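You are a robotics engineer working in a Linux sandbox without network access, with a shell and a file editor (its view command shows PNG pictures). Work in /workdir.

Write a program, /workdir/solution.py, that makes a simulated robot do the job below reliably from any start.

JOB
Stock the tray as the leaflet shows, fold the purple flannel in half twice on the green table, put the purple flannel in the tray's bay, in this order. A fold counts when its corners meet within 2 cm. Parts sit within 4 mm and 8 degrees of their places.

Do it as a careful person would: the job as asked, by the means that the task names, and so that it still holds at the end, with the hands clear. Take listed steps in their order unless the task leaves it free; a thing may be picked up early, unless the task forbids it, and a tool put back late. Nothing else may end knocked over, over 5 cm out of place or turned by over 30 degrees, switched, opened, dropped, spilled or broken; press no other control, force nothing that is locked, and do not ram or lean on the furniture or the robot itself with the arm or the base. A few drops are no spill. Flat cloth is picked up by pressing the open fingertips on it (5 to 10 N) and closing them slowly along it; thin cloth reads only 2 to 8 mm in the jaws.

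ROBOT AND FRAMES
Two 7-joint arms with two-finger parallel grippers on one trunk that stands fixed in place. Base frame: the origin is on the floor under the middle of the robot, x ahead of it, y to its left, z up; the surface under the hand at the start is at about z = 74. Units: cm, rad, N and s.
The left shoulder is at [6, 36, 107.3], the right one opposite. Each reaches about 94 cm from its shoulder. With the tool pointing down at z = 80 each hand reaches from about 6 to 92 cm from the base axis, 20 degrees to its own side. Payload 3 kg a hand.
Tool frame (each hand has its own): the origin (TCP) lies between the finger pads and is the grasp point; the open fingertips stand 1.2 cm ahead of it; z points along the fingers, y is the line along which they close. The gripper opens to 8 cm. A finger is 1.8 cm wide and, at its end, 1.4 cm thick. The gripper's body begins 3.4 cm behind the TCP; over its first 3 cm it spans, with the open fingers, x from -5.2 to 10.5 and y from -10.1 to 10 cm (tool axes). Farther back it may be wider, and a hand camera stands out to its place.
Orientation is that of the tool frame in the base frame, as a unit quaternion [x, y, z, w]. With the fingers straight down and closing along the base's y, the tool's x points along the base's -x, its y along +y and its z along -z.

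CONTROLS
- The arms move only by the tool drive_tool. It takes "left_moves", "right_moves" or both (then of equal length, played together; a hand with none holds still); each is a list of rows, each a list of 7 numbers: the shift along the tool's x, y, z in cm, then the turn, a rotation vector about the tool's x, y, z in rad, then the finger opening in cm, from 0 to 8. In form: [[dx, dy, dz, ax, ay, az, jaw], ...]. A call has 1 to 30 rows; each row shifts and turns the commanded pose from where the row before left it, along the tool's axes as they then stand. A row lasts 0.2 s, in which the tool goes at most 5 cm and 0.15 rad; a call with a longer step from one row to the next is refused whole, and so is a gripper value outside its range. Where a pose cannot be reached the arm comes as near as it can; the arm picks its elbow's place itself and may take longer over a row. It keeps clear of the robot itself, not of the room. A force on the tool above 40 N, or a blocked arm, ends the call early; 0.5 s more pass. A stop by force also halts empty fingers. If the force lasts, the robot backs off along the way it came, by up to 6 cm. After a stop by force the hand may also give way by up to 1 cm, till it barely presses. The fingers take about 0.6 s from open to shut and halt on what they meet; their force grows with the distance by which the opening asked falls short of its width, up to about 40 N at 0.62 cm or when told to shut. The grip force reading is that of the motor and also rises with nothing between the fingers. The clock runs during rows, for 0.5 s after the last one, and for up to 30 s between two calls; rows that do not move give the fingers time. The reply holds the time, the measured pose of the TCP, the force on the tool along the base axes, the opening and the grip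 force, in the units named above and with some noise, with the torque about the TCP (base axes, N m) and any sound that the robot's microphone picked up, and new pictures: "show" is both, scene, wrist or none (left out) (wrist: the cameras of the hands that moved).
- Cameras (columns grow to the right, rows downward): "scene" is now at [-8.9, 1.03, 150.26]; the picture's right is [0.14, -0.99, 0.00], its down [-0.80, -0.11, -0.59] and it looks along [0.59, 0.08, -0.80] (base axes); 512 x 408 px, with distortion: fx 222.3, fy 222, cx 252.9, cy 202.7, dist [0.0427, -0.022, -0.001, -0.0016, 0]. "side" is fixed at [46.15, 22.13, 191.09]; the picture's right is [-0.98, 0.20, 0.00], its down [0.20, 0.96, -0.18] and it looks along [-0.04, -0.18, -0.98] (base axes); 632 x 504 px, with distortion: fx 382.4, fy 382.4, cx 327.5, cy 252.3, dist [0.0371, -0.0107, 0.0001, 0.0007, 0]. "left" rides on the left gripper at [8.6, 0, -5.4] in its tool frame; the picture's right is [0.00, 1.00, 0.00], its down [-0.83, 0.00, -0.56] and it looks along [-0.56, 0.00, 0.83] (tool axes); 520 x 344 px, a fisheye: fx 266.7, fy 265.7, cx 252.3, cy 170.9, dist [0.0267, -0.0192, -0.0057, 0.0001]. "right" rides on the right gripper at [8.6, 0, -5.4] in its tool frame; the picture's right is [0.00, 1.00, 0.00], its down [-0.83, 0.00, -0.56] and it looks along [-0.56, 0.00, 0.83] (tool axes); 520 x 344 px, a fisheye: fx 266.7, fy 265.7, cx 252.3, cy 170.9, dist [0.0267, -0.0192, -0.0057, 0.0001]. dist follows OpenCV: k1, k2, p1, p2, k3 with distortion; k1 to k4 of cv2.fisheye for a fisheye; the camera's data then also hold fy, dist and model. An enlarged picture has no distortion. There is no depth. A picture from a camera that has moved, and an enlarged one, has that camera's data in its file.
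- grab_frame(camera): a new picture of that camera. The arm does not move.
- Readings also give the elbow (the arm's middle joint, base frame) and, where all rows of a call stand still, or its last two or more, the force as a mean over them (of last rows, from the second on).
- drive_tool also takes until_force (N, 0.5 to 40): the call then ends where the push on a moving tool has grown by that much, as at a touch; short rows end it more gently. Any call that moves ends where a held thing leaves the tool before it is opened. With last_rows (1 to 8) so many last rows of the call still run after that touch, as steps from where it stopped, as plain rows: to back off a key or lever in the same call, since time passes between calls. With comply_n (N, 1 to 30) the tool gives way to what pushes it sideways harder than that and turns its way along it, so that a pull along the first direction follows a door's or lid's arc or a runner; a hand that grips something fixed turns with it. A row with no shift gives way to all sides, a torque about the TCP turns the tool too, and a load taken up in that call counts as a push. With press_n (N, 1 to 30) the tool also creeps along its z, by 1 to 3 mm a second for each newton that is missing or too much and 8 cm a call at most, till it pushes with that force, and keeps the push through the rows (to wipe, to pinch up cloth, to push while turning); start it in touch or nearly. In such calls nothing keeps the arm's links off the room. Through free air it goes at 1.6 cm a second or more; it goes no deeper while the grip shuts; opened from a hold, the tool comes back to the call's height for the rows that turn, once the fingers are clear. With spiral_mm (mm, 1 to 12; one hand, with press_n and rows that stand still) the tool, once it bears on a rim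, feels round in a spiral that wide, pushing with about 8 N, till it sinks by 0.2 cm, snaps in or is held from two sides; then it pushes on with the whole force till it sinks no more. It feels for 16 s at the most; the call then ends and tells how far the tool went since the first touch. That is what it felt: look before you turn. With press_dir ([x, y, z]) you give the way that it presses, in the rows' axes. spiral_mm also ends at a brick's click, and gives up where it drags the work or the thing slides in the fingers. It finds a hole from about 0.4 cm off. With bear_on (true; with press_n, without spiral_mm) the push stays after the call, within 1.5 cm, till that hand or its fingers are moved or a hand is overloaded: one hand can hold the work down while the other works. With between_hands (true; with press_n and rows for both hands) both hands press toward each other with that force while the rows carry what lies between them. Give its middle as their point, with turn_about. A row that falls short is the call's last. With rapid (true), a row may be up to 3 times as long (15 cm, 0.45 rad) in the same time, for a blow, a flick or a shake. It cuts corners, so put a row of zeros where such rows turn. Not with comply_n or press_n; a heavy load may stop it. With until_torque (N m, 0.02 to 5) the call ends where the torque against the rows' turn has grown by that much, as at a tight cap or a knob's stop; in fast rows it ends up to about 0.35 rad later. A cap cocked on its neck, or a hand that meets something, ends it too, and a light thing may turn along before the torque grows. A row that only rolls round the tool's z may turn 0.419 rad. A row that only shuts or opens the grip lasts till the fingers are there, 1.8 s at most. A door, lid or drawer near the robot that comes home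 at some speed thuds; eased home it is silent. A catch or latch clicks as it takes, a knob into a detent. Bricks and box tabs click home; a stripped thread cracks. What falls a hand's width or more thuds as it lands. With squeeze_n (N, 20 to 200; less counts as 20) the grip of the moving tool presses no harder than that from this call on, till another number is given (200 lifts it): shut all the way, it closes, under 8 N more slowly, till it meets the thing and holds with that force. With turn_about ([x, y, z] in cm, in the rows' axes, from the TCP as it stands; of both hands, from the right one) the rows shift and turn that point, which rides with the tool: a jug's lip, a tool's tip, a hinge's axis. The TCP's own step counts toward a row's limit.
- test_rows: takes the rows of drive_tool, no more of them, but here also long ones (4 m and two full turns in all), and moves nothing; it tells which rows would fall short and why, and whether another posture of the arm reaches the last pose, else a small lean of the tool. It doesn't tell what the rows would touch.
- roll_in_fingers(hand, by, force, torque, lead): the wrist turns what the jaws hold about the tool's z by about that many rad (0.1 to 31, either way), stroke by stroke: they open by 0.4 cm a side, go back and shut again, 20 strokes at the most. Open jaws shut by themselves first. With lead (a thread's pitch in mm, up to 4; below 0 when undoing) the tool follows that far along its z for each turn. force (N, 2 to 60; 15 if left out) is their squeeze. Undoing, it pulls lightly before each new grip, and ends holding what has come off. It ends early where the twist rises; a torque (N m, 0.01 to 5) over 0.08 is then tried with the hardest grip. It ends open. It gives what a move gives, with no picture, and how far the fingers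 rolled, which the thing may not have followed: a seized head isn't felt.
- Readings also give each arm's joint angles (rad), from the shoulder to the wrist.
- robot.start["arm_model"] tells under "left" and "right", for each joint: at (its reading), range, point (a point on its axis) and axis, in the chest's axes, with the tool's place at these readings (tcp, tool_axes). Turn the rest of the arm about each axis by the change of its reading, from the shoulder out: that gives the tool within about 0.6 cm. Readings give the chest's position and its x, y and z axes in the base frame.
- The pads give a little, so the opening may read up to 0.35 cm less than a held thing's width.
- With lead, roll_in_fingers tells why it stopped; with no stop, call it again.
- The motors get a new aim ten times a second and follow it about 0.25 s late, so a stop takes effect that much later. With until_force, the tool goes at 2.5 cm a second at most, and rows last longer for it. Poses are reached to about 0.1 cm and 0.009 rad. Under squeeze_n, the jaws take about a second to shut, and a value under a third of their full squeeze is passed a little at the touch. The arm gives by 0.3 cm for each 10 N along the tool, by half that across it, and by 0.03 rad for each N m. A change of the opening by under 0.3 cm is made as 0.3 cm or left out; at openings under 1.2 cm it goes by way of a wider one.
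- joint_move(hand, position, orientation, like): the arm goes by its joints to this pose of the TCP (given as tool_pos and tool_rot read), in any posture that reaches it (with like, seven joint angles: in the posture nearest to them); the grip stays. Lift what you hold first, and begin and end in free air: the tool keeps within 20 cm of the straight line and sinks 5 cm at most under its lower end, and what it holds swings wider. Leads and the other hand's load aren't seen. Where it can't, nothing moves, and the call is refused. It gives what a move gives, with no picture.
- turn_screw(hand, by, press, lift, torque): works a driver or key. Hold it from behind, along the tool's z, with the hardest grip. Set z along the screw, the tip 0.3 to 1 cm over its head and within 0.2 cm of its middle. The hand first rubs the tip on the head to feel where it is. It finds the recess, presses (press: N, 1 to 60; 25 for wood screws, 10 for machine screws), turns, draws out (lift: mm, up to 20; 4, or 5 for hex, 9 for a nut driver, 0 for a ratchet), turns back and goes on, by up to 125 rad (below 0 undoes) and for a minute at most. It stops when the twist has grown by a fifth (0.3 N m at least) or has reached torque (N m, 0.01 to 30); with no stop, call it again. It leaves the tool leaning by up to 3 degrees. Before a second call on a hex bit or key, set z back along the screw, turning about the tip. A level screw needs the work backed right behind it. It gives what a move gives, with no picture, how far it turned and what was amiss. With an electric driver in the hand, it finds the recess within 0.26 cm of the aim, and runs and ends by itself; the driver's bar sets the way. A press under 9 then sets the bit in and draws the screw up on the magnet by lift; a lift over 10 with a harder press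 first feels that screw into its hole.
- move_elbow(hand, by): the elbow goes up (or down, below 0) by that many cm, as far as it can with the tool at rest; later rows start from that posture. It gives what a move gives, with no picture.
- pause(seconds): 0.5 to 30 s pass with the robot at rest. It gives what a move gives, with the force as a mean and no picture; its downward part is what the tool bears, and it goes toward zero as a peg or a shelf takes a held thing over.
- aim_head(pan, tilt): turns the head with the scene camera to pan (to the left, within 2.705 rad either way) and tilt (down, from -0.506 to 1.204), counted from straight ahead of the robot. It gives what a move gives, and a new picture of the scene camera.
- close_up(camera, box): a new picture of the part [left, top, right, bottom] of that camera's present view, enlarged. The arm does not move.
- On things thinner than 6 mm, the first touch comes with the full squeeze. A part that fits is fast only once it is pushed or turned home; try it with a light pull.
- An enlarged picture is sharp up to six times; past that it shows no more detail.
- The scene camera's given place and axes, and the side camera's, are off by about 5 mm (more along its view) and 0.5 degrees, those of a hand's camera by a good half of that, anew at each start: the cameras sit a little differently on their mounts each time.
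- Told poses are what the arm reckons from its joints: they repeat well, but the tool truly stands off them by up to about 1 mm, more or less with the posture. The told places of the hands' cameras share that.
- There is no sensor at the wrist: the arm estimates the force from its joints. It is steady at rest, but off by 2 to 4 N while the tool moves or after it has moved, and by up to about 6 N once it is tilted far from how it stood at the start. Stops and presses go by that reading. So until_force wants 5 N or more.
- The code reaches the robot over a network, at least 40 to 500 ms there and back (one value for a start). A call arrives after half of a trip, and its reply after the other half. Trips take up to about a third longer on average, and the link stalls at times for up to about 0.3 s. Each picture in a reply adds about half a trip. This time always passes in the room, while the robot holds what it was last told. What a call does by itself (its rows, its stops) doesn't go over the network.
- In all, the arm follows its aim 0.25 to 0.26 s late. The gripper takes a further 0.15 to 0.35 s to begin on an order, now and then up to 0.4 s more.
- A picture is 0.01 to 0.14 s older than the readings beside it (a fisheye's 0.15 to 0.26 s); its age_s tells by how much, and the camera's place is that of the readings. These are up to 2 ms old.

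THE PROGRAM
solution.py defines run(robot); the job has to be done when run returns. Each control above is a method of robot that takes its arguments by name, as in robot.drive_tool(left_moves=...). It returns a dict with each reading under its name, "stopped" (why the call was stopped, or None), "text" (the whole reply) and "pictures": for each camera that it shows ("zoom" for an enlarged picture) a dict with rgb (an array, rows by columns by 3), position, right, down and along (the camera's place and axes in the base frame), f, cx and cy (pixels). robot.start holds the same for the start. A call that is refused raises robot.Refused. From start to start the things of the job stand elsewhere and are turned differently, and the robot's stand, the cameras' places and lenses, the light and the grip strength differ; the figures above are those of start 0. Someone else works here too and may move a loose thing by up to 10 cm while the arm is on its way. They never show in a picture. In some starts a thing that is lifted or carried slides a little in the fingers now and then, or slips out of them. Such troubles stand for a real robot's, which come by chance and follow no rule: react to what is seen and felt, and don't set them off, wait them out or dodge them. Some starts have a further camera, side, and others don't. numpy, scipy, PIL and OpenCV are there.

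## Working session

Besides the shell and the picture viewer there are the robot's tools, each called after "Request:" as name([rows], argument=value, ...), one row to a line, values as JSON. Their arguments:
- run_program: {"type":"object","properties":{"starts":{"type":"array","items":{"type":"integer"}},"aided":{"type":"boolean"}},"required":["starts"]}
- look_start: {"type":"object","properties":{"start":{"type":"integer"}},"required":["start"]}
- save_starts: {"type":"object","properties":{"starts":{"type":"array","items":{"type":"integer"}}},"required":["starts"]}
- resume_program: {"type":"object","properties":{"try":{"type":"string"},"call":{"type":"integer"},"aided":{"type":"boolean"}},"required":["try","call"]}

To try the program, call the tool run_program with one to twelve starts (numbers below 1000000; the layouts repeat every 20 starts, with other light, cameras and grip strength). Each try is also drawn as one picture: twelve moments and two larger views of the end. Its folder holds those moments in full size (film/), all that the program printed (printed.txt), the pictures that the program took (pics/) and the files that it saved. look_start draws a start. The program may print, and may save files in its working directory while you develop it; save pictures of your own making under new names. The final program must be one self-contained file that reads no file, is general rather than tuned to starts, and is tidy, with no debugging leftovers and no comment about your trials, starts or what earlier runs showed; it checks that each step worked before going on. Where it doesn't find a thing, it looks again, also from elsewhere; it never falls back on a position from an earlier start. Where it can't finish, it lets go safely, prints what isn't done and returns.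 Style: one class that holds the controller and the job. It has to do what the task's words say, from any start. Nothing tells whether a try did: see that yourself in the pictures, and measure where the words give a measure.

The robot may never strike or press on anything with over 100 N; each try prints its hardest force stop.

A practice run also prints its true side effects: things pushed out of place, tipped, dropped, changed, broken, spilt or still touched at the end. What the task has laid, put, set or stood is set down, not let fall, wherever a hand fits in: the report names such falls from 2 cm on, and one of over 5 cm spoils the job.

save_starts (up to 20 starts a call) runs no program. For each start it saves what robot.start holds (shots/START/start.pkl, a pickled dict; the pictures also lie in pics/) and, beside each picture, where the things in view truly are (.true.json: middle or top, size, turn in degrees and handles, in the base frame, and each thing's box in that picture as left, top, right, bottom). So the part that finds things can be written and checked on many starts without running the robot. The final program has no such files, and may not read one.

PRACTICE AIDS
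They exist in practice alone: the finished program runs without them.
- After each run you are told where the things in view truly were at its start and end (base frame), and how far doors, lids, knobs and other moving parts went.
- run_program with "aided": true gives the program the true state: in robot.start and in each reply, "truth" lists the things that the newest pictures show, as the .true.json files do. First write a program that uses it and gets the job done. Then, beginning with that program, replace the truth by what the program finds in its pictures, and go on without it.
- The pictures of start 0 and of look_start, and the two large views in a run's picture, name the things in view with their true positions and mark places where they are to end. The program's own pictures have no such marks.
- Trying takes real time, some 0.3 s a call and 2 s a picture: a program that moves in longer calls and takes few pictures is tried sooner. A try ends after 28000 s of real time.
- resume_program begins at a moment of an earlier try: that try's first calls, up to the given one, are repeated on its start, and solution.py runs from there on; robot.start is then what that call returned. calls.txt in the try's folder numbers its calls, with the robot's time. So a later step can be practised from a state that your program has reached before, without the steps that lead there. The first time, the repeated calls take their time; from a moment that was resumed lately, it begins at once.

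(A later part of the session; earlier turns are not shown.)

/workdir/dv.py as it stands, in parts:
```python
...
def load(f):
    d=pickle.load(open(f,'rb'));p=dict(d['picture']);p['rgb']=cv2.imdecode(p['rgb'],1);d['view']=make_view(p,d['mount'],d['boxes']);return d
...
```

```bash
cd /workdir; sed -n 130,155p src/d_cloth.py; cat src/a2_cloth.py
```

```text
    def can_drag(self, corner):
        return self.strain('right', pinch_pose(corner.tip, corner.inward, 45, 1), 4.5, self.obstacles(), 0.5) < np.inf

    def edge_pinches(self, edge, obstacles):
        """For each hand its end of the edge and its yaw there, or None if the two hands don't get at the ends."""
        ends = dict(zip(('right', 'left'), sorted(edge, key=lambda corner: corner.tip[1])))
        across = heading(ends['right'].tip - ends['left'].tip)
        yaws = {'left': across, 'right': across + 180}
        poses = {hand: pinch_pose(end.tip, end.inward, yaws[hand], 1) for hand, end in ends.items()}
        if side_by_side(poses) and all(end.tip[0] > self.front + 1.5 and self.strain(
                hand, poses[hand], 4.5, obstacles, 0.6) < np.inf for hand, end in ends.items()):
            return {hand: (ends[hand], yaws[hand]) for hand in ends}
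        return None

    def take_edge(self, pinches, skim):
        """Pinches both ends of an edge; tells whether both hands hold."""
        aims = {}
        for hand, (corner, yaw) in pinches.items():
            aims[hand] = self.aim_at_corner(hand, corner, yaw)
            if aims[hand] is None:
                return False
        return self.pinch(aims, 1, skim)

    def bringing_drag(self, outline, edges):
        """The corner and the target of the drag after which both hands most surely get at one of the edges."""


def find_table(view):
    """The x of the table's front edge and the y of its right edge."""
    points = at(grid(np.arange(10, 90, 0.5), np.arange(-120, 0, 0.5)), TABLE)
    top = np.uint8(share(view, 'table', points) + share(view, 'flannel', points) > 0.08)
    top = cv2.morphologyEx(top, cv2.MORPH_OPEN, np.ones((7, 7), np.uint8))
    front = int(np.percentile(top[:, 140:].argmax(0), 30))
    right = int(np.median(top[front + 8:front + 34].argmax(1)))
    return points[front, right, :2]


def flannel_outline(view, z=TABLE + 0.3):
    """The flannel's silhouette on the level z, as points OUTLINE_STEP apart and whether each is a true edge."""
    def largest_patch(xs, ys):
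        points = at(grid(xs, ys), z)
        pixels = project(view, points)
        purple = np.uint8(sample(view.colours['flannel'], pixels) * in_picture(view, pixels) > 0.5)
        purple = cv2.morphologyEx(purple, cv2.MORPH_CLOSE, np.ones((3, 3), np.uint8))
        contours = cv2.findContours(purple, cv2.RETR_EXTERNAL, cv2.CHAIN_APPROX_NONE)[0]
        contour = max(contours, key=cv2.contourArea, default=np.zeros((0, 1, 2), int))[:, 0]
        return points[contour[:, 1], contour[:, 0], :2]

    rough = largest_patch(np.arange(10, 110, 0.5), np.arange(-110, 70, 0.5))
    if len(rough) < 30:
        return None
    edge = largest_patch(*[np.arange(low - 1.5, high + 1.5, 0.08) for low, high in zip(rough.min(0), rough.max(0))])
    edge = gaussian_filter1d(edge, 2, axis=0, mode='wrap')
    area = cv2.contourArea(np.float32(edge), oriented=True)
    edge = edge[::1 if area > 0 else -1]
    points, tangents = trace(edge, int(cv2.arcLength(np.float32(edge), True) / OUTLINE_STEP))
    beside = at(points + 0.4 * tangents[:, ::-1] * (1, -1), z)
    return SimpleNamespace(points=points, tangents=tangents, seen=in_sight(view, beside), area=abs(area),
                           middle=(points.min(0) + points.max(0)) / 2)


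def line_through(points):
    """A point of the line that fits the points, its direction along them, and their largest distance from it."""
    middle = points.mean(0)
    way, across = np.linalg.svd(points - middle, full_matrices=False)[2]
    return middle, way * np.sign(way @ (points[-1] - points[0])), abs((points - middle) @ across).max()


def outline_corners(outline):
    """The outline's corners in its order. A corner of flat, single cloth has a flaw of about 1 or less."""
    points, count = outline.points, len(outline.points)
    before, after = (unit(np.roll(points, way * round(2 / OUTLINE_STEP), axis=0) - points) for way in (1, -1))
    bend = ((before * after).sum(1) + 1) * (after[:, 0] * before[:, 1] > after[:, 1] * before[:, 0])
    corners = []
    for i in np.flatnonzero((bend > 0.35) & (bend == maximum_filter1d(bend, round(4 / OUTLINE_STEP), mode='wrap'))):
        sides = [(i + way * np.arange(round(0.7 / OUTLINE_STEP), round(5 / OUTLINE_STEP))) % count for way in (-1, 1)]
        sides = [side[np.logical_and.accumulate(outline.seen[side])] for side in sides]
        if min(map(len, sides)) * OUTLINE_STEP < 1.2:
            continue
        (a, u, wave_a), (b, v, wave_b) = (line_through(points[side]) for side in sides)
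        angle = np.degrees(np.arccos(np.clip(u @ v, -1, 1)))
        if 35 < angle < 140:
            tip = a + u * np.linalg.solve(np.stack([u, -v], 1), b - a)[0]
            blunt = norm(points - tip, axis=1).min()
            corners.append(SimpleNamespace(
                index=i, tip=tip if blunt < 0.8 else points[i], inward=unit(u + v),
                flaw=abs(angle - 90) / 15 + blunt / 0.5 + (wave_a + wave_b) / 0.5))
    return corners


def outline_flanks(outline):
    """The rim's farthest points in eight directions, which serve as corners where no real one will do."""
    ways = bearing(np.arange(0, 360, 45)).T
    return [SimpleNamespace(tip=outline.points[i], inward=-way, flaw=4.0)
            for way, i in zip(ways, (outline.points @ ways.T).argmax(0)) if outline.seen[i]]


def flannel_edges(outline, corners):
    """Pairs of corners, best first, that a whole and fairly straight edge of the flannel joins."""
    pairs = []
    for a, b in itertools.permutations(corners, 2):
        length, chord = (b.index - a.index) % len(outline.points) * OUTLINE_STEP, norm(a.tip - b.tip)
        if abs(length - SIDE) < 2.5 and chord > 0.85 * SIDE and max(a.flaw, b.flaw) < 3.5:
            pairs.append((a.flaw + b.flaw + abs(length - SIDE) + (length - chord) / 2, a, b))
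    return [pair[1:] for pair in sorted(pairs, key=lambda pair: pair[0])]


def fit_corner(outline, tip, sides, lengths=(9, 9)):
    """Fits a square corner that is expected at tip, its sides along the given directions; None if they don't show."""
    for reach in (2.2, 0.9):
        shift = np.zeros(2)
        for along, across, length in zip(sides, sides[::-1], lengths):
            far, off = (outline.points - tip) @ along, (outline.points - tip) @ across
            side = outline.seen & (far > 0.6) & (far < length) & (abs(off) < reach)
            side &= (outline.tangents[:, ::-1] * (-1, 1)) @ across > 0.9
            if side.sum() * OUTLINE_STEP < 1.2:
                return None
            shift += np.median(off[side]) * across
        tip = tip + shift
    return tip


def flannel_box(outline, yaw):
    """The rectangle round the outline whose depth runs nearest to yaw, and how well the outline fills it."""
    along = bearing(wrap(cv2.minAreaRect(np.float32(outline.points))[2], yaw, 90))
    axes = np.array([along, along[::-1] * (-1, 1)])
    low, high = np.percentile(outline.points @ axes.T, (3, 97), axis=0)
    return SimpleNamespace(middle=(low + high) / 2 @ axes, axes=axes, size=high - low,
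                           fill=outline.area / np.prod(high - low))


def flannel_moved(before, after, near):
    """Whether two views disagree on where the flannel lies about that place."""
    points = at(grid(span(8, 0.4), span(8, 0.4)) + near, TABLE + 0.4)
    seen = in_sight(before, points) & in_sight(after, points)
    changed = (share(before, 'flannel', points) > 0.5) != (share(after, 'flannel', points) > 0.5)
    log('    changed %.2f' % ((changed & seen).sum() / seen.sum()))  #DBG
    return (changed & seen).sum() > 0.13 * seen.sum()
```

```bash
cd /workdir; cat ge2.py; python3 ge2.py runs/035_start94 | cut -c1-220 | head -70; python3 - <<'E'
import json,glob
for k in range(20):
    f=glob.glob('shots/%d/pics/*scene*.true.json'%k) or glob.glob('shots/%d/**/*.true.json'%k,recursive=True)
    T=json.load(open(f[0]))
    T=T if isinstance(T,list) else T.get('things',T)
    d={t['name']:t for t in T}
    c=d.get('purple flannel',{})
    print(k,d['welcome tray']['centre'],d['welcome tray']['yaw'],c.get('centre'),c.get('lies_open'))
E
```

```text
import sys,re
# compact cloth history
for r in sys.argv[1:]:
    out=[]
    for l in open(r+'/log.txt'):
        s=l.strip()
        if s.startswith('state'): m=s.split();out.append('| s%s a%s'%(m[1],m[5]))
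        elif s.startswith('drag'): out.append('d'+'L'*('LIFT' in s)+'S'*('SKIM' in s))
        elif s.startswith('bring') and not s.endswith(' 0.0'): out.append('b')
        elif s.startswith('LAY FLAT'): out.append('LAY'+s[9])
        elif s.startswith('SPOIL'): out.append('SPOIL')
        elif s.startswith('ABANDON'): out.append('ABANDON')
        elif s.startswith('end ['): out.append('FOLD')
        elif s.startswith('STOP'): out.append('STOP')
        elif s.startswith('slide') and out: out.append('slide')
        elif s.startswith('pinch'):
            m=s.split();n=2 if len(m)>6 else 1
            out.append('p%s(%s)'%(m[1],','.join(m[2:2+n])))
        elif s.startswith('changed') and float(s.split()[1])>.13: out.append('CHG')
        elif s.startswith('see') and 'GAP' in s: out.append('G'+s.split('GAP ')[1])
        elif s.startswith('END'): out.append(s)
    i=next((i for i,o in enumerate(out) if o.startswith('|')),0)
    print(r[5:],' '.join(out[i:]))
035_start94 | s0 a321 p1(0.67) d | s0 a360 p1(0.7) d | s0 a258 p1(0.65) dLS | s0 a239 p1(0.32) dLS | s0 a215 p1(0.61) d | s0 a188 p1(0.54) d | s0 a230 p1(0.0) | s0 a230 p1(0.0) | s0 a231 p1(0.63) d | s0 a228 p1(0.61) d |
0 [55.4, 17.0, 75.4] -90.0 [51.2, -33.7, 75.5] 0.39
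1 [70.4, 27.0, 75.4] -90.0 [73.5, -24.1, 75.7] 0.38
2 [60.4, 27.0, 75.4] -90.0 [63.6, -27.2, 75.5] 0.39
3 [55.4, 32.0, 75.4] -90.0 [56.1, -26.9, 76.0] 0.34
4 [55.4, 32.0, 75.4] -90.0 [51.1, -22.9, 75.6] 0.38
5 [55.4, 22.0, 75.4] -90.0 [47.6, -34.4, 75.7] 0.39
6 [60.4, 32.0, 75.4] -90.0 [54.8, -29.4, 75.6] 0.39
7 [60.4, 27.0, 75.4] -90.0 [57.9, -29.1, 75.8] 0.37
8 [60.4, 17.0, 75.4] -90.0 [53.4, -37.8, 75.6] 0.37
9 [65.4, 22.0, 75.4] -90.0 [62.0, -33.9, 75.8] 0.38
10 [60.4, 27.0, 75.4] -90.0 [62.4, -35.1, 75.8] 0.39
11 [65.4, 17.0, 75.4] -90.0 [62.2, -43.1, 75.7] 0.38
12 [60.4, 17.0, 75.4] -90.0 [65.1, -36.4, 75.7] 0.37
13 [50.4, 22.0, 75.4] -90.0 [49.8, -33.7, 75.6] 0.4
14 [60.4, 17.0, 75.4] -90.0 [57.8, -38.4, 75.7] 0.37
15 [55.4, 12.0, 75.4] -90.0 [50.8, -41.7, 75.7] 0.37
16 [50.4, 27.0, 75.4] -90.0 [49.6, -22.9, 75.6] 0.36
17 [60.4, 22.0, 75.4] -90.0 [52.8, -32.1, 75.7] 0.38
18 [55.4, 27.0, 75.4] -90.0 [54.7, -32.0, 75.5] 0.39
19 [60.4, 22.0, 75.4] -90.0 [58.2, -38.4, 75.6] 0.38
```

```bash
cd /workdir; python3 ge2.py runs/035_* runs/030_* | sed 's/ s0 / /g; s/p1(/(/g' | cut -c1-1500
```

```text
035_start120 | a339 (0.42) d | a705 b (0.54) d | a849 (0.42,0.51) LAYF | a888 (0.39,0.42) FOLD G0.42 | s1 a464 p2(0.99) FOLD G1.52 | s2 a240 p4(0.93) G1.22 | s2 a228 p4(1.23) G2.02 | s2 a242 END True 7 t 581.8
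035_start86 | a332 (0.5) d | a693 b (0.43) d | a819 (0.4,0.5) LAYF | a879 STOP STOP (3.38,3.24) ABANDON | a874 STOP STOP (3.38,3.2) ABANDON | a870 (0.54,0.32) LAYT | a874 (0.4) d | a879 b (0.4) d | a874 (0.4,0.4) LAYF | a871 (0.47,0.36) LAYT | a875 (0.4) d | a879 b (0.36) d | a864 (0.43,0.4) LAYT | a875 (0.4,0.36) LAYT | a876 (0.4) d | a879 b (0.4) d | a874 (0.5,0.36) LAYF | a858 (0.5,0.47) LAYT | a882 STOP STOP (3.92) d | a591 b (0.36) d | a646 (0.4,0.43) LAYF | a860 (0.47,0.5) FOLD G1.04 | s1 a450 p2(0.68) FOLD G1.92 | s2 a237 p4(1.15) G1.43 | s2 a216 END True 5 t 2303.4
035_start87 | a330 (0.65) d | a494 b (0.61) d | a498 (0.68,0.87) LAYF | a888 (0.4,0.68) FOLD G0.91 | s1 a465 p2(0.89) FOLD G0.92 | s2 a243 p4(1.29) G2.06 | s2 a229 END True 7 t 578.2
035_start88 | a331 (0.48) d | a549 b (0.6) d | a540 (0.6,0.62) LAYF | a848 (0.44,0.44) FOLD G1.04 | s1 a454 p2(0.86) FOLD G0.57 | s2 a234 p4(1.2) G1.00 | s2 a228 END True 3 t 1145.4
035_start89 | a326 (0.66) d | a531 b (0.88) d | a592 (0.6) d | a727 b (0.74) d | a723 (0.42,0.74) LAYF | a861 (0.3,0.62) FOLD G0.85 | s1 a444 p2(0.96) FOLD G1.33 | s2 a233 p4(0.96) G1.71 | s2 a228 p4(1.32) G2.55 | s2 a240 END True 7 t 626.0
035_start90 | a335 (0.41) d | a686 (0.46) d | a655 (0.53,0.5) LAYF | a842 (0.42,0.41) FOLD G0.85 | s1 a453 p2(1.02) FOLD G1.30 | s2 a236 p4(1.31) G2.02 | s2 a230 END True 7 t 814.9
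035_start91 | a327 (0.68) d | a487 b (0.0) | a477 (0.7) d | a697 (0.73,0.69) LAYF | a669 (0.46,0.55) FOLD G0.86 | s1 a446 p2(1.09) FOLD G1.53 | s2 a236 p4(1.43) G2.69 | s2 a243 END True 7 t 612.2
035_start92 | a327 (0.44) d | a561 b (0.49) d | a591 (0.49,0.65) LAYF | a889 (0.42,0.42) FOLD G0.76 | s1 a464 p2(1.2) FOLD G1.22 | s2 a240 p4(1.27) G19.10 | s2 a289 CHG | a290 (1.07) dLS | a441 b (0.75) d | a434 (0.47) d | a898 b (0.47) d | a898 (0.52,0.44) FOLD G1.22 | s1 a464 p2(0.83) FOLD G0.92 | s2 a236 p4(1.2) G10.97 | s2 a242 | a241 (1.07) dLS | a263 | a265 (0.73) d | a360 (0.65) d | a367 (0.44) d | a361 (0.47) dLS | a458 (0.42) d | a465 (0.73) d | a494 b (0.47) d | a532 (0.78,0.52) LAYF | a725 (0.44,0.52) FOLD G0.86 | s1 a469 p2(0.73) FOLD G2.02 | s2 a244 p4(1.2) G3.01 | s2 a240 slide G3.00 | s2 a241 END True 7 t 1272.7
035_start93 | a344 (0.27) d | a539 b (0.55) d | a567 (0.47,0.62) LAYF | a856 b (0.43) d | a703 (0.43,0.35) LAYF | a875 (0.47,0.55) FOLD G0.64 | s1 a452 p2(1.09) FOLD G1.53 | s2 a236 p4(1.25) G2.34 | s2 a246 END True 7 t 754.1
035_start94 | a321 (0.67) d | a360 (0.7) d | a258 (0.65) dLS | a239 (0.32) dLS | a215 (0.61) d | a188 (0.54) d | a230 (0.0) | a230 (0.0) | a231 (0.63) d | a228 (0.61) d | a234 (0.58) dLS | a203 (0.25) dLS STOP | a220 (0.61) d | a247 (0.7) d | a284 (0.32) dLS | a247 (1.01) dLS | a300 (0.76) d | a406 | a408 (0.52) d | a412 (0.61) dLS | a242 (0.7) dLS | a215 (0.76) d | a219 STOP (1.1) d | a228 (0.83) dLS | a240 (0.58) dLS | a175 STOP (0.0) | a181 (0.86) d | a191 (0.0) | a189 (0.0) | a188 (0.86) d | a199 (0.29) d | a202 | a197 (0.0) | a197 (0.86) d | a203 (0.67) d | a233 (0.0) | a232 (0.56) dLS | a307 (0.36) d | a300 (0.72) d | a450 (0.25,0.0) | a451 (0.85) d | a402 | a403 (0.0) | a406 (0.5) d | a444 (0.52) d | a390 (0.67) dLS | a226 (0.49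) dLS | a207 (0.5) d | a217 (0.68) d | a227 (0.0) | a227 (0.0) | a228 (0.61) d | a254 (0.49) d | a261 (0.32) dLS | a214 (0.63) dLS | a207 (0.85) d | a217 (0.23) d | a241 (0.31) dLS | a233 (0.54) dLS | a319 (0.76) d | a367 (0.67) d | a327 (0.85) d | a319 (0.56) dLS | a320 (0.47) dLS | a286 (0.0) | a288 (0.86) d | a278 (0.0) | a275 (0.86) dLS STOP | a163 (0.7) d | a166 (0.25) d | a201 (0.0) | a196 (0.77) dLS | a202 (0.43) d | a217 (0.25) d | a218 (0.0) | a215 (0.0) | a216 (0.34) d | a247 STOP (0.0) | a240 (0.49) dLS | a295 (0.65) d | a297 (0.72) d | a319 (0.0) | a320 (0.63) dLS STOP | a148 | a149 STOP STOP (2.81) d | a155 (0.65) dLS STOP | a187 (0.32) dLS | a281 (0.54) d | a321 (0.83) d | a312 (0.85) dLS | a314 (0.7) dLS STOP | a204 (0.61) d | a22
035_start95 | a333 (0.73) d | a565 b (0.73) d | a581 (0.62,0.87) LAYF | a887 (0.28) d | a887 b (0.62) d | a883 (0.59,0.56) FOLD G0.63 | s1 a454 p2(1.09) FOLD G1.12 | s2 a238 p4(1.34) G2.47 | s2 a240 END True 7 t 589.4
035_start96 | a321 (0.38) d | a558 b (0.66) d | a577 (0.59,0.73) LAYF | a898 (0.38,0.35) LAYF | a905 (0.38,0.7) FOLD G1.08 | s1 a463 p2(0.88) FOLD G1.30 | s2 a241 p4(1.15) G1.66 | s2 a217 (0.0) | a227 (0.0) | a229 (0.7) d | a286 (0.21) d | a281 (0.35) d | a289 (0.17) dLS | a386 (0.84) d | a386 (0.59) d | a395 (0.73) dLS | a434 (0.84) dLS | a378 (0.7) d | a378 (0.0) | a386 (0.0) | a385 (0.59) dLS | a379 (0.63) d | a400 (0.73) d | a419 (0.66,0.59) LAYF | a589 (0.56,0.28) LAYF | a900 (0.28,0.38) FOLD G0.90 | s1 a464 p2(0.94) FOLD G1.14 | s2 a236 p4(1.08) G1.70 | s2 a220 END True 7 t 1280.7
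030_start74 | a322 (0.41) d | a517 (0.61) d | a553 (0.51) d | a578 (0.17) dLS STOP | a238 (0.48) dLS | a288 (0.31) d | a295 (0.51) d | a294 (0.44) dLS | a421 (0.44) d | a445 (0.37) d | a461 (0.44) dLS | a291 (0.44) dLS | a290 (0.44) d | a296 (0.41) d | a304 (0.0) | a302 (0.61) dLS | a449 (0.54) d | a458 (0.44) d | a472 (0.37) dLS | a414 (0.44) dLS | a506 (0.54) d | a589 (0.41) d | a617 (0.65) d | a614 (0.54) dLS | a365 (0.71) dLS | a376 (0.68) d | a373 (0.31) d | a383 (0.44) dLS | a417 (0.0) | a421 (0.44) d | a433 (0.65) d | a468 (0.0) | a467 (0.0) | a467 (0.41) d | a457 (0.68) d | a490 (0.0) | a489 (0.44) dLS | a658 b (0.48) d | a662 (0.65,0.44) LAYF | a685 (0.44,0.31) FOLD END False 7 t 1516.3
030_start75 | a334 (0.73) d | a564 (0.73) d | a732 (0.73,0.73) LAYF | a706 (0.59,0.53) FOLD G2.64 | s1 a463 p2(0.82) FOLD G0.94 | s2 a239 p4(1.25) G1.58 | s2 a222 END True 5 t 673.4
030_start76 | a324 (0.55) d | a566 (0.55) d | a865 (0.52,0.55) LAYF | a907 (0.43,0.49) FOLD G1.14 | s1 a465 p2(0.84) FOLD G0.81 | s2 a239 SPOIL (0.32) dLS | a350 (0.72) d | a357 (0.46) d | a426 (0.84) d | a420 (0.55) d | a413 (0.35) dLS | a491 (0.26) d | a493 (0.38) d | a504 (0.0) | a505 (0.26) dLS STOP | a506 (0.41) d | a517 (0.64) d | a518 (0.41) dLS | a449 (0.46) dLS | a450 (0.43) d | a742 (0.43) d | a741 b (0.46) d | a737 (0.41) d | a741 (0.46) d | a744 b (0.61) d | a742 (0.43) d | a899 b (0.49) d | a900 (0.43,0.38) LAYF | a902 (0.52,0.46) FOLD G2.41 | s1 a479 p2(0.87) FOLD G2.64 | s2 a242 p4(1.36) G1.80 | s2 a237 slide END True 6 t 2326.7
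030_start77 | a334 (0.51) d | a408 (0.61) d | a746 (0.46,0.68) LAYF | a746 (0.45,0.4) FOLD G0.85 | s1 a465 p2(1.12) FOLD G1.12 | s2 a238 SPOIL (0.53) dLS | a362 (0.58) d | a359 (0.84) d | a362 (0.43) dLS | a320 | a320 (0.55) d | a324 (0.78) d | a316 (0.0) | a317 (0.43) dLS | a367 (0.43) d | a357 (0.61) d | a366 (0.54) dLS | a365 (0.42) dLS | a394 (0.79) d | a624 (0.39) d | a787 b (0.46) d | a799 (0.72,0.43) LAYF | a905 (0.46,0.58) FOLD G1.58 | s1 a471 p2(0.85) FOLD G1.48 | s2 a246 p4(1.32) G4.03 | s2 a221 END True 7 t 1091.4
030_start78 | a336 (0.7) d | a590 (0.67) d | a622 (0.64) d | a875 b (0.42) d | a880 (0.29,0.42) FOLD G1.40 | s1 a465 SPOIL (0.38) dLS | a352 (0.0) | a352 (0.48) d | a351 (0.32) d | a415 (0.48) d | a417 (0.45) d | a416 (0.0) | a413 (0.0) | a412 (0.64) d | a379 (0.77) d | a390 (0.0) | a386 (0.51) dLS | a336 (0.32) d | a481 (0.48) d | a547 (0.32) d | a543 (0.67) d | a558 (0.64) dLS | a526 (0.51) dL | a451 (0.29) d | a478 (0.74) d | a485 (0.26) dLS | a414 (0.58) dLS | a352 (0.45) d | a349 (0.42) d | a362 (0.8) dLS | a340 (0.61) dLS | a387 (0.58) d | a393 (0.64) d | a390 (0.26) dLS | a379 (0.77) dLS | a301 (0.64) d | a306 (0.67) d | a382 (0.64) d | a407 (0.32) d | a443 (0.26) dLS slide END False 7 t 1745.8
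030_start79 | a328 (0.45) d | a502 (0.42) d | a834 (0.42,0.42) LAYF | a885 (0.48,0.42) FOLD G1.71 | s1 a455 SPOIL (0.39) dLS | a410 (0.42) dLS | a379 (0.42) d | a385 (0.75) d | a386 (0.78) dLS | a288 (0.33) dLS | a318 (0.66) d | a318 (0.45) d | a693 b (0.39) d | a705 | a702 | a703 (0.48) d | a710 b (0.57) d | a712 | a714 | a713 (0.45) d | a845 b (0.42) d | a867 (0.51,0.42) FOLD G1.20 | s1 a467 p2(0.99) FOLD G1.64 | s2 a238 p4(1.26) G2.66 | s2 a236 slide G2.50 | s2 a235 END True 7 t 1225.4
030_start80 | a341 (0.42) d | a706 b (0.5) d | a821 (0.42,0.59) LAYF | a876 (0.34,0.39) LAYT | a880 (0.45,0.53) FOLD G1.93 | s1 a465 SPOIL (0.42) dLS | a341 (0.0) | a345 (0.67) d | a343 (0.73) d | a350 (0.53) dLS | a403 (0.56) d | a419 (0.67) d | a437 (0.0) | a439 (0.53) dLS | a339 (0.73) d | a363 (0.45) d | a394 (0.7) dLS | a381 (0.73) dLS | a425 (0.5) d | a431 (0.48) d | a439 (0.25) dLS | a293 (0.25) dLS STOP | a191 (0.62) d | a352 (0.56) d | a457 (0.48) d | a533 (0.53) d | a587 (0.5) d | a578 (0.45) d | a696 b (0.48) d | a706 (0.73,0.28) ABANDON | a717 (0.39) d | a833 b (0.39) d | a835 (0.28) d | a842 b (0.28) d | a824 (0.67,0.39) ABANDON | a647 (0.45) d | a838 b (0.39) d | a833 (0.28) d | a831 b (0.53) d | a859 END False 5 t 1534.4
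030_start81 | a329 (0.61) d | a699 (0.63) d | a703 (0.66,0.51) LAYF | a686 (0.46,0.27) FOLD G1.28 | s1 a450 SPOIL (0.26) dLS | a352 (0.68) dLS | a460 (0.82) d | a483 (0.57) d | a657 b (0.4) d | a601 (0.68) d | a806 b (0.54) d | a857 (0.43,0.4) LAYF | a873 (0.53,0.48) FOLD G1.14 | s1 a446 p2(0.73) FOLD G1.49 | s2 a235 p4(1.41) G1.73 | s2 a239 END True 7 t 800.2
030_start82 | a344 (0.57) d | a541 (0.63) d | a741 (0.76,0.63) LAYF | a720 (0.46,0.36) FOLD G1.12 | s1 a462 p2(1.09) FOLD G1.10 | s2 a236 SPOIL (0.0) | a233 (0.0) | a233 (0.78) d | a229 (0.78) d | a231 (0.69) dLS | a349 (0.59) d | a347 (0.67) d | a353 (0.63) dLS | a349 (0.73) dLS | a474 (0.42) d | a479 (0.67) d | a534 (0.5) d | a884 (0.55,0.53) LAYF | a906 (0.57,0.59) FOLD G1.30 | s1 a469 p2(0.84) FOLD G1.39 | s2 a240 p4(1.24) G1.66 | s2 a230 END True 7 t 1017.9
030_start83 | a293 (0.72) d | a577 (0.69) d | a804 b (0.63) d | a809 (0.57,0.6) LAYF | a876 (0.57,0.66) FOLD G1.49 | s1 a451 p2(0.87) FOLD G1.53 | s2 a230 p4(1.47) G1.58 | s2 a239 END True 7 t 588.0
030_start84 | a332 (0.43) d | a564 (0.43) d | a856 (0.54,0.43) FOLD G1.97 | s1 a465 SPOIL (0.46) dLS | a378 (0.62) dLS | a330 (0.65) d | a320 (0.0) | a324 (0.03) | a326 (0.0) | a330 (0.95) d | a333 (0.46) d | a344 (0.35) dLS | a409 (0.73) d | a412 (0.84) d | a421 (0.0) | a426 (0.0) | a426 (0.57) d | a433 (0.65) d | a632 (0.68) d | a735 b (0.41) d | a852 (0.43,0.46) LAYF | a895 (0.57,0.41) FOLD G1.75 | s1 a467 p2(0.81) FOLD G1.96 | s2 a236 p4(1.27) G1.25 | s2 a232 END True 7 t 978.7
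030_start85 | a330 (0.57) d | a635 b (0.75) d | a704 (0.34) d | a864 b (0.42) d | a872 (0.34,0.6) ABANDON | a767 b (0.39) d | a820 (0.34,0.42) LAYF | a869 (0.6,0.6) FOLD G1.55 | s1 a444 p2(1.07) FOLD G1.73 | s2 a231 SPOIL (0.23) dLS | a391 (0.73) d | a404 (0.23) d | a409 (0.0) | a404 (0.75) dLS | a322 (0.62) d | a315 (0.78) d | a345 (0.31) dLS | a400 (0.62) d | a402 (0.0) | a401 (0.52) dLS | a464 (0.36) d | a512 (0.73) d | a518 (0.34) d | a525 (0.0) | a529 (0.78) dL | a337 (0.52) d | a373 (0.49) d | a360 (0.0) | a362 (0.18) dLS | a397 (0.29) d | a407 (0.73) d | a396 (0.0) | a400 (0.0) | a400 (0.39) d | a405 (0.44) d | a408 (0.0) | a410 (0.0) | a409 (0.6) d | a588 (0.57) d | a697 b (0.57) d END False 7 t 1620.8
```

```bash
cd /workdir; cat gi.py; grep -n "drag\|state\|pinch" runs/035_start94/log.txt | sed -n 1,40p | cut -c1-170
```

```text
# crops round the packet in the dumps that match: python3 gi.py regex cols last runs...
from dv import *
from cv import mont
out=[];cols=int(sys.argv[2]);last=int(sys.argv[3]);S=1500//cols
for run in sys.argv[4:]:
    L=open(run+'/log.txt','rb').read();F=[]
    for f in sorted(glob.glob(run+'/d*.pkl')):
        d=pickle.load(open(f,'rb'));line=L[:d['line']].decode().splitlines()[-1]
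        if re.search(sys.argv[1],line): F.append((f,line))
    for f,line in F[-last:]:
        d=load(f);v=d['view'];t=d['truth']['purple flannel'];C=np.array(t['own_corners'])
        P=project(v,np.array(t['centre'])+grid((-9,9),(-9,9),(0,)).reshape(-1,3));c=(P.min(0)+P.max(0))/2;h=np.ptp(P,axis=0).max()/2
        M=np.array([[S/2/h,0,S/2-c[0]*S/2/h],[0,S/2/h,S/2-c[1]*S/2/h]]);im=cv2.warpAffine(v.rgb,M,(S,S),flags=cv2.INTER_CUBIC)
        im=np.uint8(255*np.clip(im/np.percentile(im,90),0,1)**.8)
        for p in project(v,C)@M[:,:2].T+M[:,2]: cv2.circle(im,tuple(int(x) for x in p),3,(0,255,0),1)
        cv2.putText(im,run.split('start')[-1]+' '+f[-7:-4]+line[:8],(3,14),0,.45,(255,255,0),1);out.append(im)
mont(out,cols)
126:state 0 t 276.4 area 321 [23.59 17.98] fill 0.76 [ -2.32 -48.18]
132:    pinch 1 0.67 9.2 z1.54
133:  drag [ 46.8  -47.35] flaw 1.0 to [ 55.  -10.5] turn -47  
135:state 0 t 306.0 area 360 [15.66 31.35] fill 0.73 [ -1.95 -39.51]
141:    pinch 1 0.7 20.0 z1.84
142:  drag [ 59.49 -39.47] flaw 3.9 to [ 55.  -10.5] turn -59  
146:state 0 t 333.7 area 258 [23.43 14.03] fill 0.78 [ -8.42 -14.18]
152:    pinch 1 0.65 3.9 z2.23
153:  drag [ 48.59 -13.5 ] flaw 2.2 to [ 55.  -27.5] turn 62 LIFT SKIM 0.8
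155:state 0 t 363.5 area 239 [15.02 21.63] fill 0.74 [ -4.2  -30.59]
160:    pinch 1 0.32 1.3 z3.21
161:  drag [53.88 -8.87] flaw 2.0 to [ 55.  -27.5] turn 70 LIFT SKIM 1.8
166:state 0 t 393.8 area 215 [14.97 20.07] fill 0.72 [ -4.36 -34.25]
172:    pinch 1 0.61 13.7 z1.75
173:  drag [ 49.82 -34.75] flaw 2.1 to [ 55.  -10.5] turn 116  
175:state 0 t 420.0 area 188 [16.22 16.18] fill 0.72 [ -6.27 -16.42]
181:    pinch 1 0.54 12.1 z1.90
182:  drag [ 55.77 -16.45] flaw 0.8 to [ 61.  -27.5] turn -42  
184:state 0 t 442.6 area 230 [17.82 17.94] fill 0.72 [ -1.14 -30.32]
190:    pinch 1 0.0 0.1 z3.12
192:state 0 t 461.7 area 230 [17.27 18.26] fill 0.73 [ -1.33 -29.93]
197:    pinch 1 0.0 -0.2 z3.19
199:state 0 t 481.3 area 231 [17.27 18.45] fill 0.72 [ -1.26 -29.93]
205:    pinch 1 0.63 11.7 z1.98
206:  drag [54.94 -6.29] flaw 1.3 to [ 55.  -27.5] turn 69  
210:state 0 t 511.0 area 228 [18.21 16.81] fill 0.74 [  5.18 -35.73]
217:    pinch 1 0.61 22.4 z2.35
218:  drag [ 60.79 -19.16] flaw 4.0 to [ 49.  -10.5] turn 89  
221:state 0 t 536.2 area 234 [18.91 16.42] fill 0.75 [ -5.43 -22.32]
227:    pinch 1 0.58 2.3 z2.23
228:  drag [ 52.47 -22.72] flaw 1.5 to [ 55.  -27.5] turn 84 LIFT SKIM 0.8
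233:state 0 t 566.8 area 203 [17.23 15.89] fill 0.74 [ -9.86 -33.83]
238:    pinch 1 0.25 20.0 z2.45
239:  drag [ 40.14 -24.74] flaw 2.8 to [ 55.  -10.5] turn -81 LIFT SKIM 0.8
242:state 0 t 591.9 area 220 [17.23 16.67] fill 0.77 [-14.86 -32.58]
249:    pinch 1 0.61 25.9 z2.35
250:  drag [ 39.44 -15.33] flaw 4.0 to [ 61.  -10.5] turn -90  
253:state 0 t 621.3 area 247 [18.75 16.95] fill 0.78 [ -5.28 -25.92]
259:    pinch 1 0.7 17.0 z1.71
260:  drag [ 63.82 -26.  ] flaw 2.2 to [ 55.  -27.5] turn -90  
```

```bash
cd /workdir; cat t7.py | head -40; cat dv.py | head -30; sed -n 1,140p src/a_vision.py
```

```text
import sys,glob,pickle,re,os
os.makedirs('/tmp/w',exist_ok=True);S=open('solution.py').read();os.chdir('/tmp/w');exec(S);os.chdir('/workdir')
def log(*a): print(*a)
def dump(*a,**k): pass
def dumps(run,pat):
    L=open(run+'/log.txt','rb').read()
    for f in sorted(glob.glob(run+'/d*.pkl')):
        d=pickle.load(open(f,'rb'));line=L[:d['line']].decode().splitlines()[-1]
        if re.search(pat,line):
            p=dict(d['picture']);p['rgb']=cv2.imdecode(p['rgb'],1);d['view']=make_view(p,d['mount'],d['boxes']);TRUTH.update(d['truth'])
            j=WelcomeTrayJob.__new__(WelcomeTrayJob);j.tray=d['tray'];j.parts=d['parts'];j.votes={};j.stocked=set();j.order=list(BOTTLES);d['job']=j
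            yield f,line,d
if __name__=='__main__':
  for k in (29,31,32):
    n=0
    for f,line,d in dumps(f'runs/021_start{k}','sight (dish|soap) 0.[678]|tray 0.[0-6]'):
        j=d['job'];n+=1
        if n>7:break
        print(f[-8:],line[:60],'->',end='')
        if d['name']=='tray':
            j.sight_tray(d['view'],[(d['tool']['left'],(-3,-2,-1),(3,2,2.4))] if 'soap' not in j.parts else [])
        else:
            if apart(j.parts[d['name']],j.goal(d['name']))[0]<2: j.parts[d['name']]=j.goal(d['name'])
            j.sight(d['name'],d['view'])
# view dumps: python3 dv.py run_dir 'regex' [max] -> v/a.png ; draws model lines
import sys,pickle,glob,re,cv2,numpy as np
src=open('src/a_vision.py').read()+(open('src/a2_cloth.py').read() if glob.glob('src/a2_cloth.py') else '')+open('src/b_plan.py').read();exec(src)
def load(f):
    d=pickle.load(open(f,'rb'));p=dict(d['picture']);p['rgb']=cv2.imdecode(p['rgb'],1);d['view']=make_view(p,d['mount'],d['boxes']);return d
def draw(d,z=1.5):
    v=d['view'];im=cv2.resize(v.rgb,None,fx=z,fy=z,interpolation=cv2.INTER_CUBIC)
    if d['X'] is not None and (d['name'] in SHAPES or d['name']=='tray'):
        L=tray_lines if d['name']=='tray' else part_lines(SHAPES[d['name']])
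        P=apply(d['X'],L(v,d['X'])[0]);s=in_sight(v,P)
        for q,ok in zip(project(v,P),s): cv2.circle(im,tuple(int(t) for t in (q+.5)*z),1,(255,0,0) if ok else (0,0,255),-1)
    return im
if __name__=='__main__':
    run=sys.argv[1];L=open(run+'/log.txt','rb').read();out=[]
    for f in sorted(glob.glob(run+'/d*.pkl')):
        n=pickle.load(open(f,'rb'))['line'];line=L[:n].decode().splitlines()[-1]
        if re.search(sys.argv[2],line+' '+f[-8:]):
            print(f[-8:],line[:100]);im=draw(load(f),1.2);cv2.putText(im,f[-8:-4],(5,20),0,.6,(255,255,0),2);out.append(im)
            if len(out)>=(int(sys.argv[3]) if len(sys.argv)>3 else 4): break
    while len(out)%2: out.append(out[0]*0)
    cv2.imwrite('v/a.png',np.vstack([np.hstack(out[i:i+2]) for i in range(0,len(out),2)])[...,::-1])
"""Stocks the welcome tray as the leaflet shows, folds the flannel twice and lays it in the tray's bay.

Lengths are in cm and angles in degrees; a pose is a 4x4 matrix, in the base frame unless said otherwise.
"""
import itertools
from types import SimpleNamespace

import cv2
import numpy as np
from numpy.linalg import inv, norm
from scipy.ndimage import gaussian_filter1d, maximum_filter1d
from scipy.optimize import linear_sum_assignment
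from scipy.spatial.transform import Rotation

TABLE = 74.0
UP = np.array([0.0, 0.0, 1.0])


# ---------------------------------------------------------------- geometry

def unit(v):
    v = np.asarray(v, float)
    return v / (norm(v, axis=-1, keepdims=True) + 1e-12)


def heading(v):
    return np.degrees(np.arctan2(v[1], v[0]))


def bearing(angle):
    return np.array([np.cos(np.radians(angle)), np.sin(np.radians(angle))])


def wrap(angle, about=0.0, period=360.0):
    return (angle - about + period / 2) % period - period / 2 + about


def at(xy, z):
    """The point or points xy at the height z."""
    xy = np.asarray(xy, float)[..., :2]
    return np.concatenate([xy, np.full(xy.shape[:-1] + (1,), z)], -1)


def grid(*axes):
    return np.stack(np.meshgrid(*axes, indexing='ij'), -1).astype(float)


def span(half, step):
    return np.arange(-round(half / step), round(half / step) + 1) * step


def pose(place=(0, 0, 0), turn=(0, 0, 0)):
    X = np.eye(4)
    X[:3, :3] = Rotation.from_rotvec(np.radians(turn)).as_matrix()
    X[:3, 3] = place
    return X


def standing(xy, yaw, z=TABLE):
    return pose(at(xy, z), (0, 0, yaw))


def apply(X, points):
    return np.asarray(points, float) @ X[:3, :3].T + X[:3, 3]


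def raised(X, by):
    return pose((0, 0, by)) @ X


def tilt_of(X):
    return np.degrees(np.arccos(np.clip(X[2, 2], -1, 1)))


def apart(A, B):
    """The distance and the angle between two poses."""
    return norm(A[:3, 3] - B[:3, 3]), np.degrees(Rotation.from_matrix(A[:3, :3].T @ B[:3, :3]).magnitude())


def hand_pose(place, yaw, lean=(0, 0)):
    """Fingers down, the hand camera looking toward yaw, then the fingertips swung by the level vector lean."""
    return pose(place, (lean[1], -lean[0], 0)) @ pose(turn=(0, 0, yaw)) @ pose(turn=(0, 180, 0))


def yaw_and_lean(X):
    lean = unit(X[:2, 2]) * (180 - tilt_of(X))
    return heading(-(pose(turn=(-lean[1], lean[0], 0)) @ X)[:3, 0]), lean


def ring(a, b, corner, z, count=32):
    """A level rectangle of half sides a and b with rounded corners; a circle when all three are equal."""
    u = bearing((np.arange(count) + 0.5) * 360 / count).T
    return at(np.sign(u) * (np.array([a, b]) - corner) + corner * u, z)


def disc(radius, z):
    return ring(radius, radius, radius, z)


def trace(corners, count, closed=True):
    """Evenly spaced points along a polygon, with their tangents."""
    corners = np.asarray(corners, float)
    if closed:
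        corners = np.vstack([corners, corners[:1]])
    steps = np.diff(corners, axis=0)
    ends = np.cumsum(norm(steps, axis=1))
    way = (np.arange(count) + 0.5) / count * ends[-1]
    side = np.searchsorted(ends, way)
    tangents = unit(steps)[side]
    return corners[side + 1] - (ends[side] - way)[:, None] * tangents, tangents


def joined(lines):
    return np.vstack([line[0] for line in lines]), np.vstack([line[1] for line in lines])


def box_distance(box, points):
    X, low, high = box
    local = apply(inv(X), points)
    return norm(np.maximum(np.maximum(low - local, local - high), 0), axis=-1)


def hidden(eye, points, boxes, margin=0.15):
    """Which points lie in or behind one of the boxes (pose, low corner, high corner), seen from eye."""
    covered = np.zeros(points.shape[:-1], bool)
    for X, low, high in boxes:
        start = apply(inv(X), eye)
        ray = apply(inv(X), points) - start + 1e-9
        a, b = (np.array(low) - margin - start) / ray, (np.array(high) + margin - start) / ray
        enter, leave = np.minimum(a, b).max(-1), np.maximum(a, b).min(-1)
        covered |= (enter < leave) & (enter < 1) & (leave > 0)
    return covered


# ---------------------------------------------------------------- the things of the job

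def make_shape(pieces, rims, half, height):
    """A part: convex pieces and top rims about the middle of its foot; its long side or label points along x."""
    pieces = [np.vstack(rings) for rings in pieces]
    wall = [ring(half[0], half[1], min(half[1], 0.8 if half[0] > half[1] else 9), z, 16)
```

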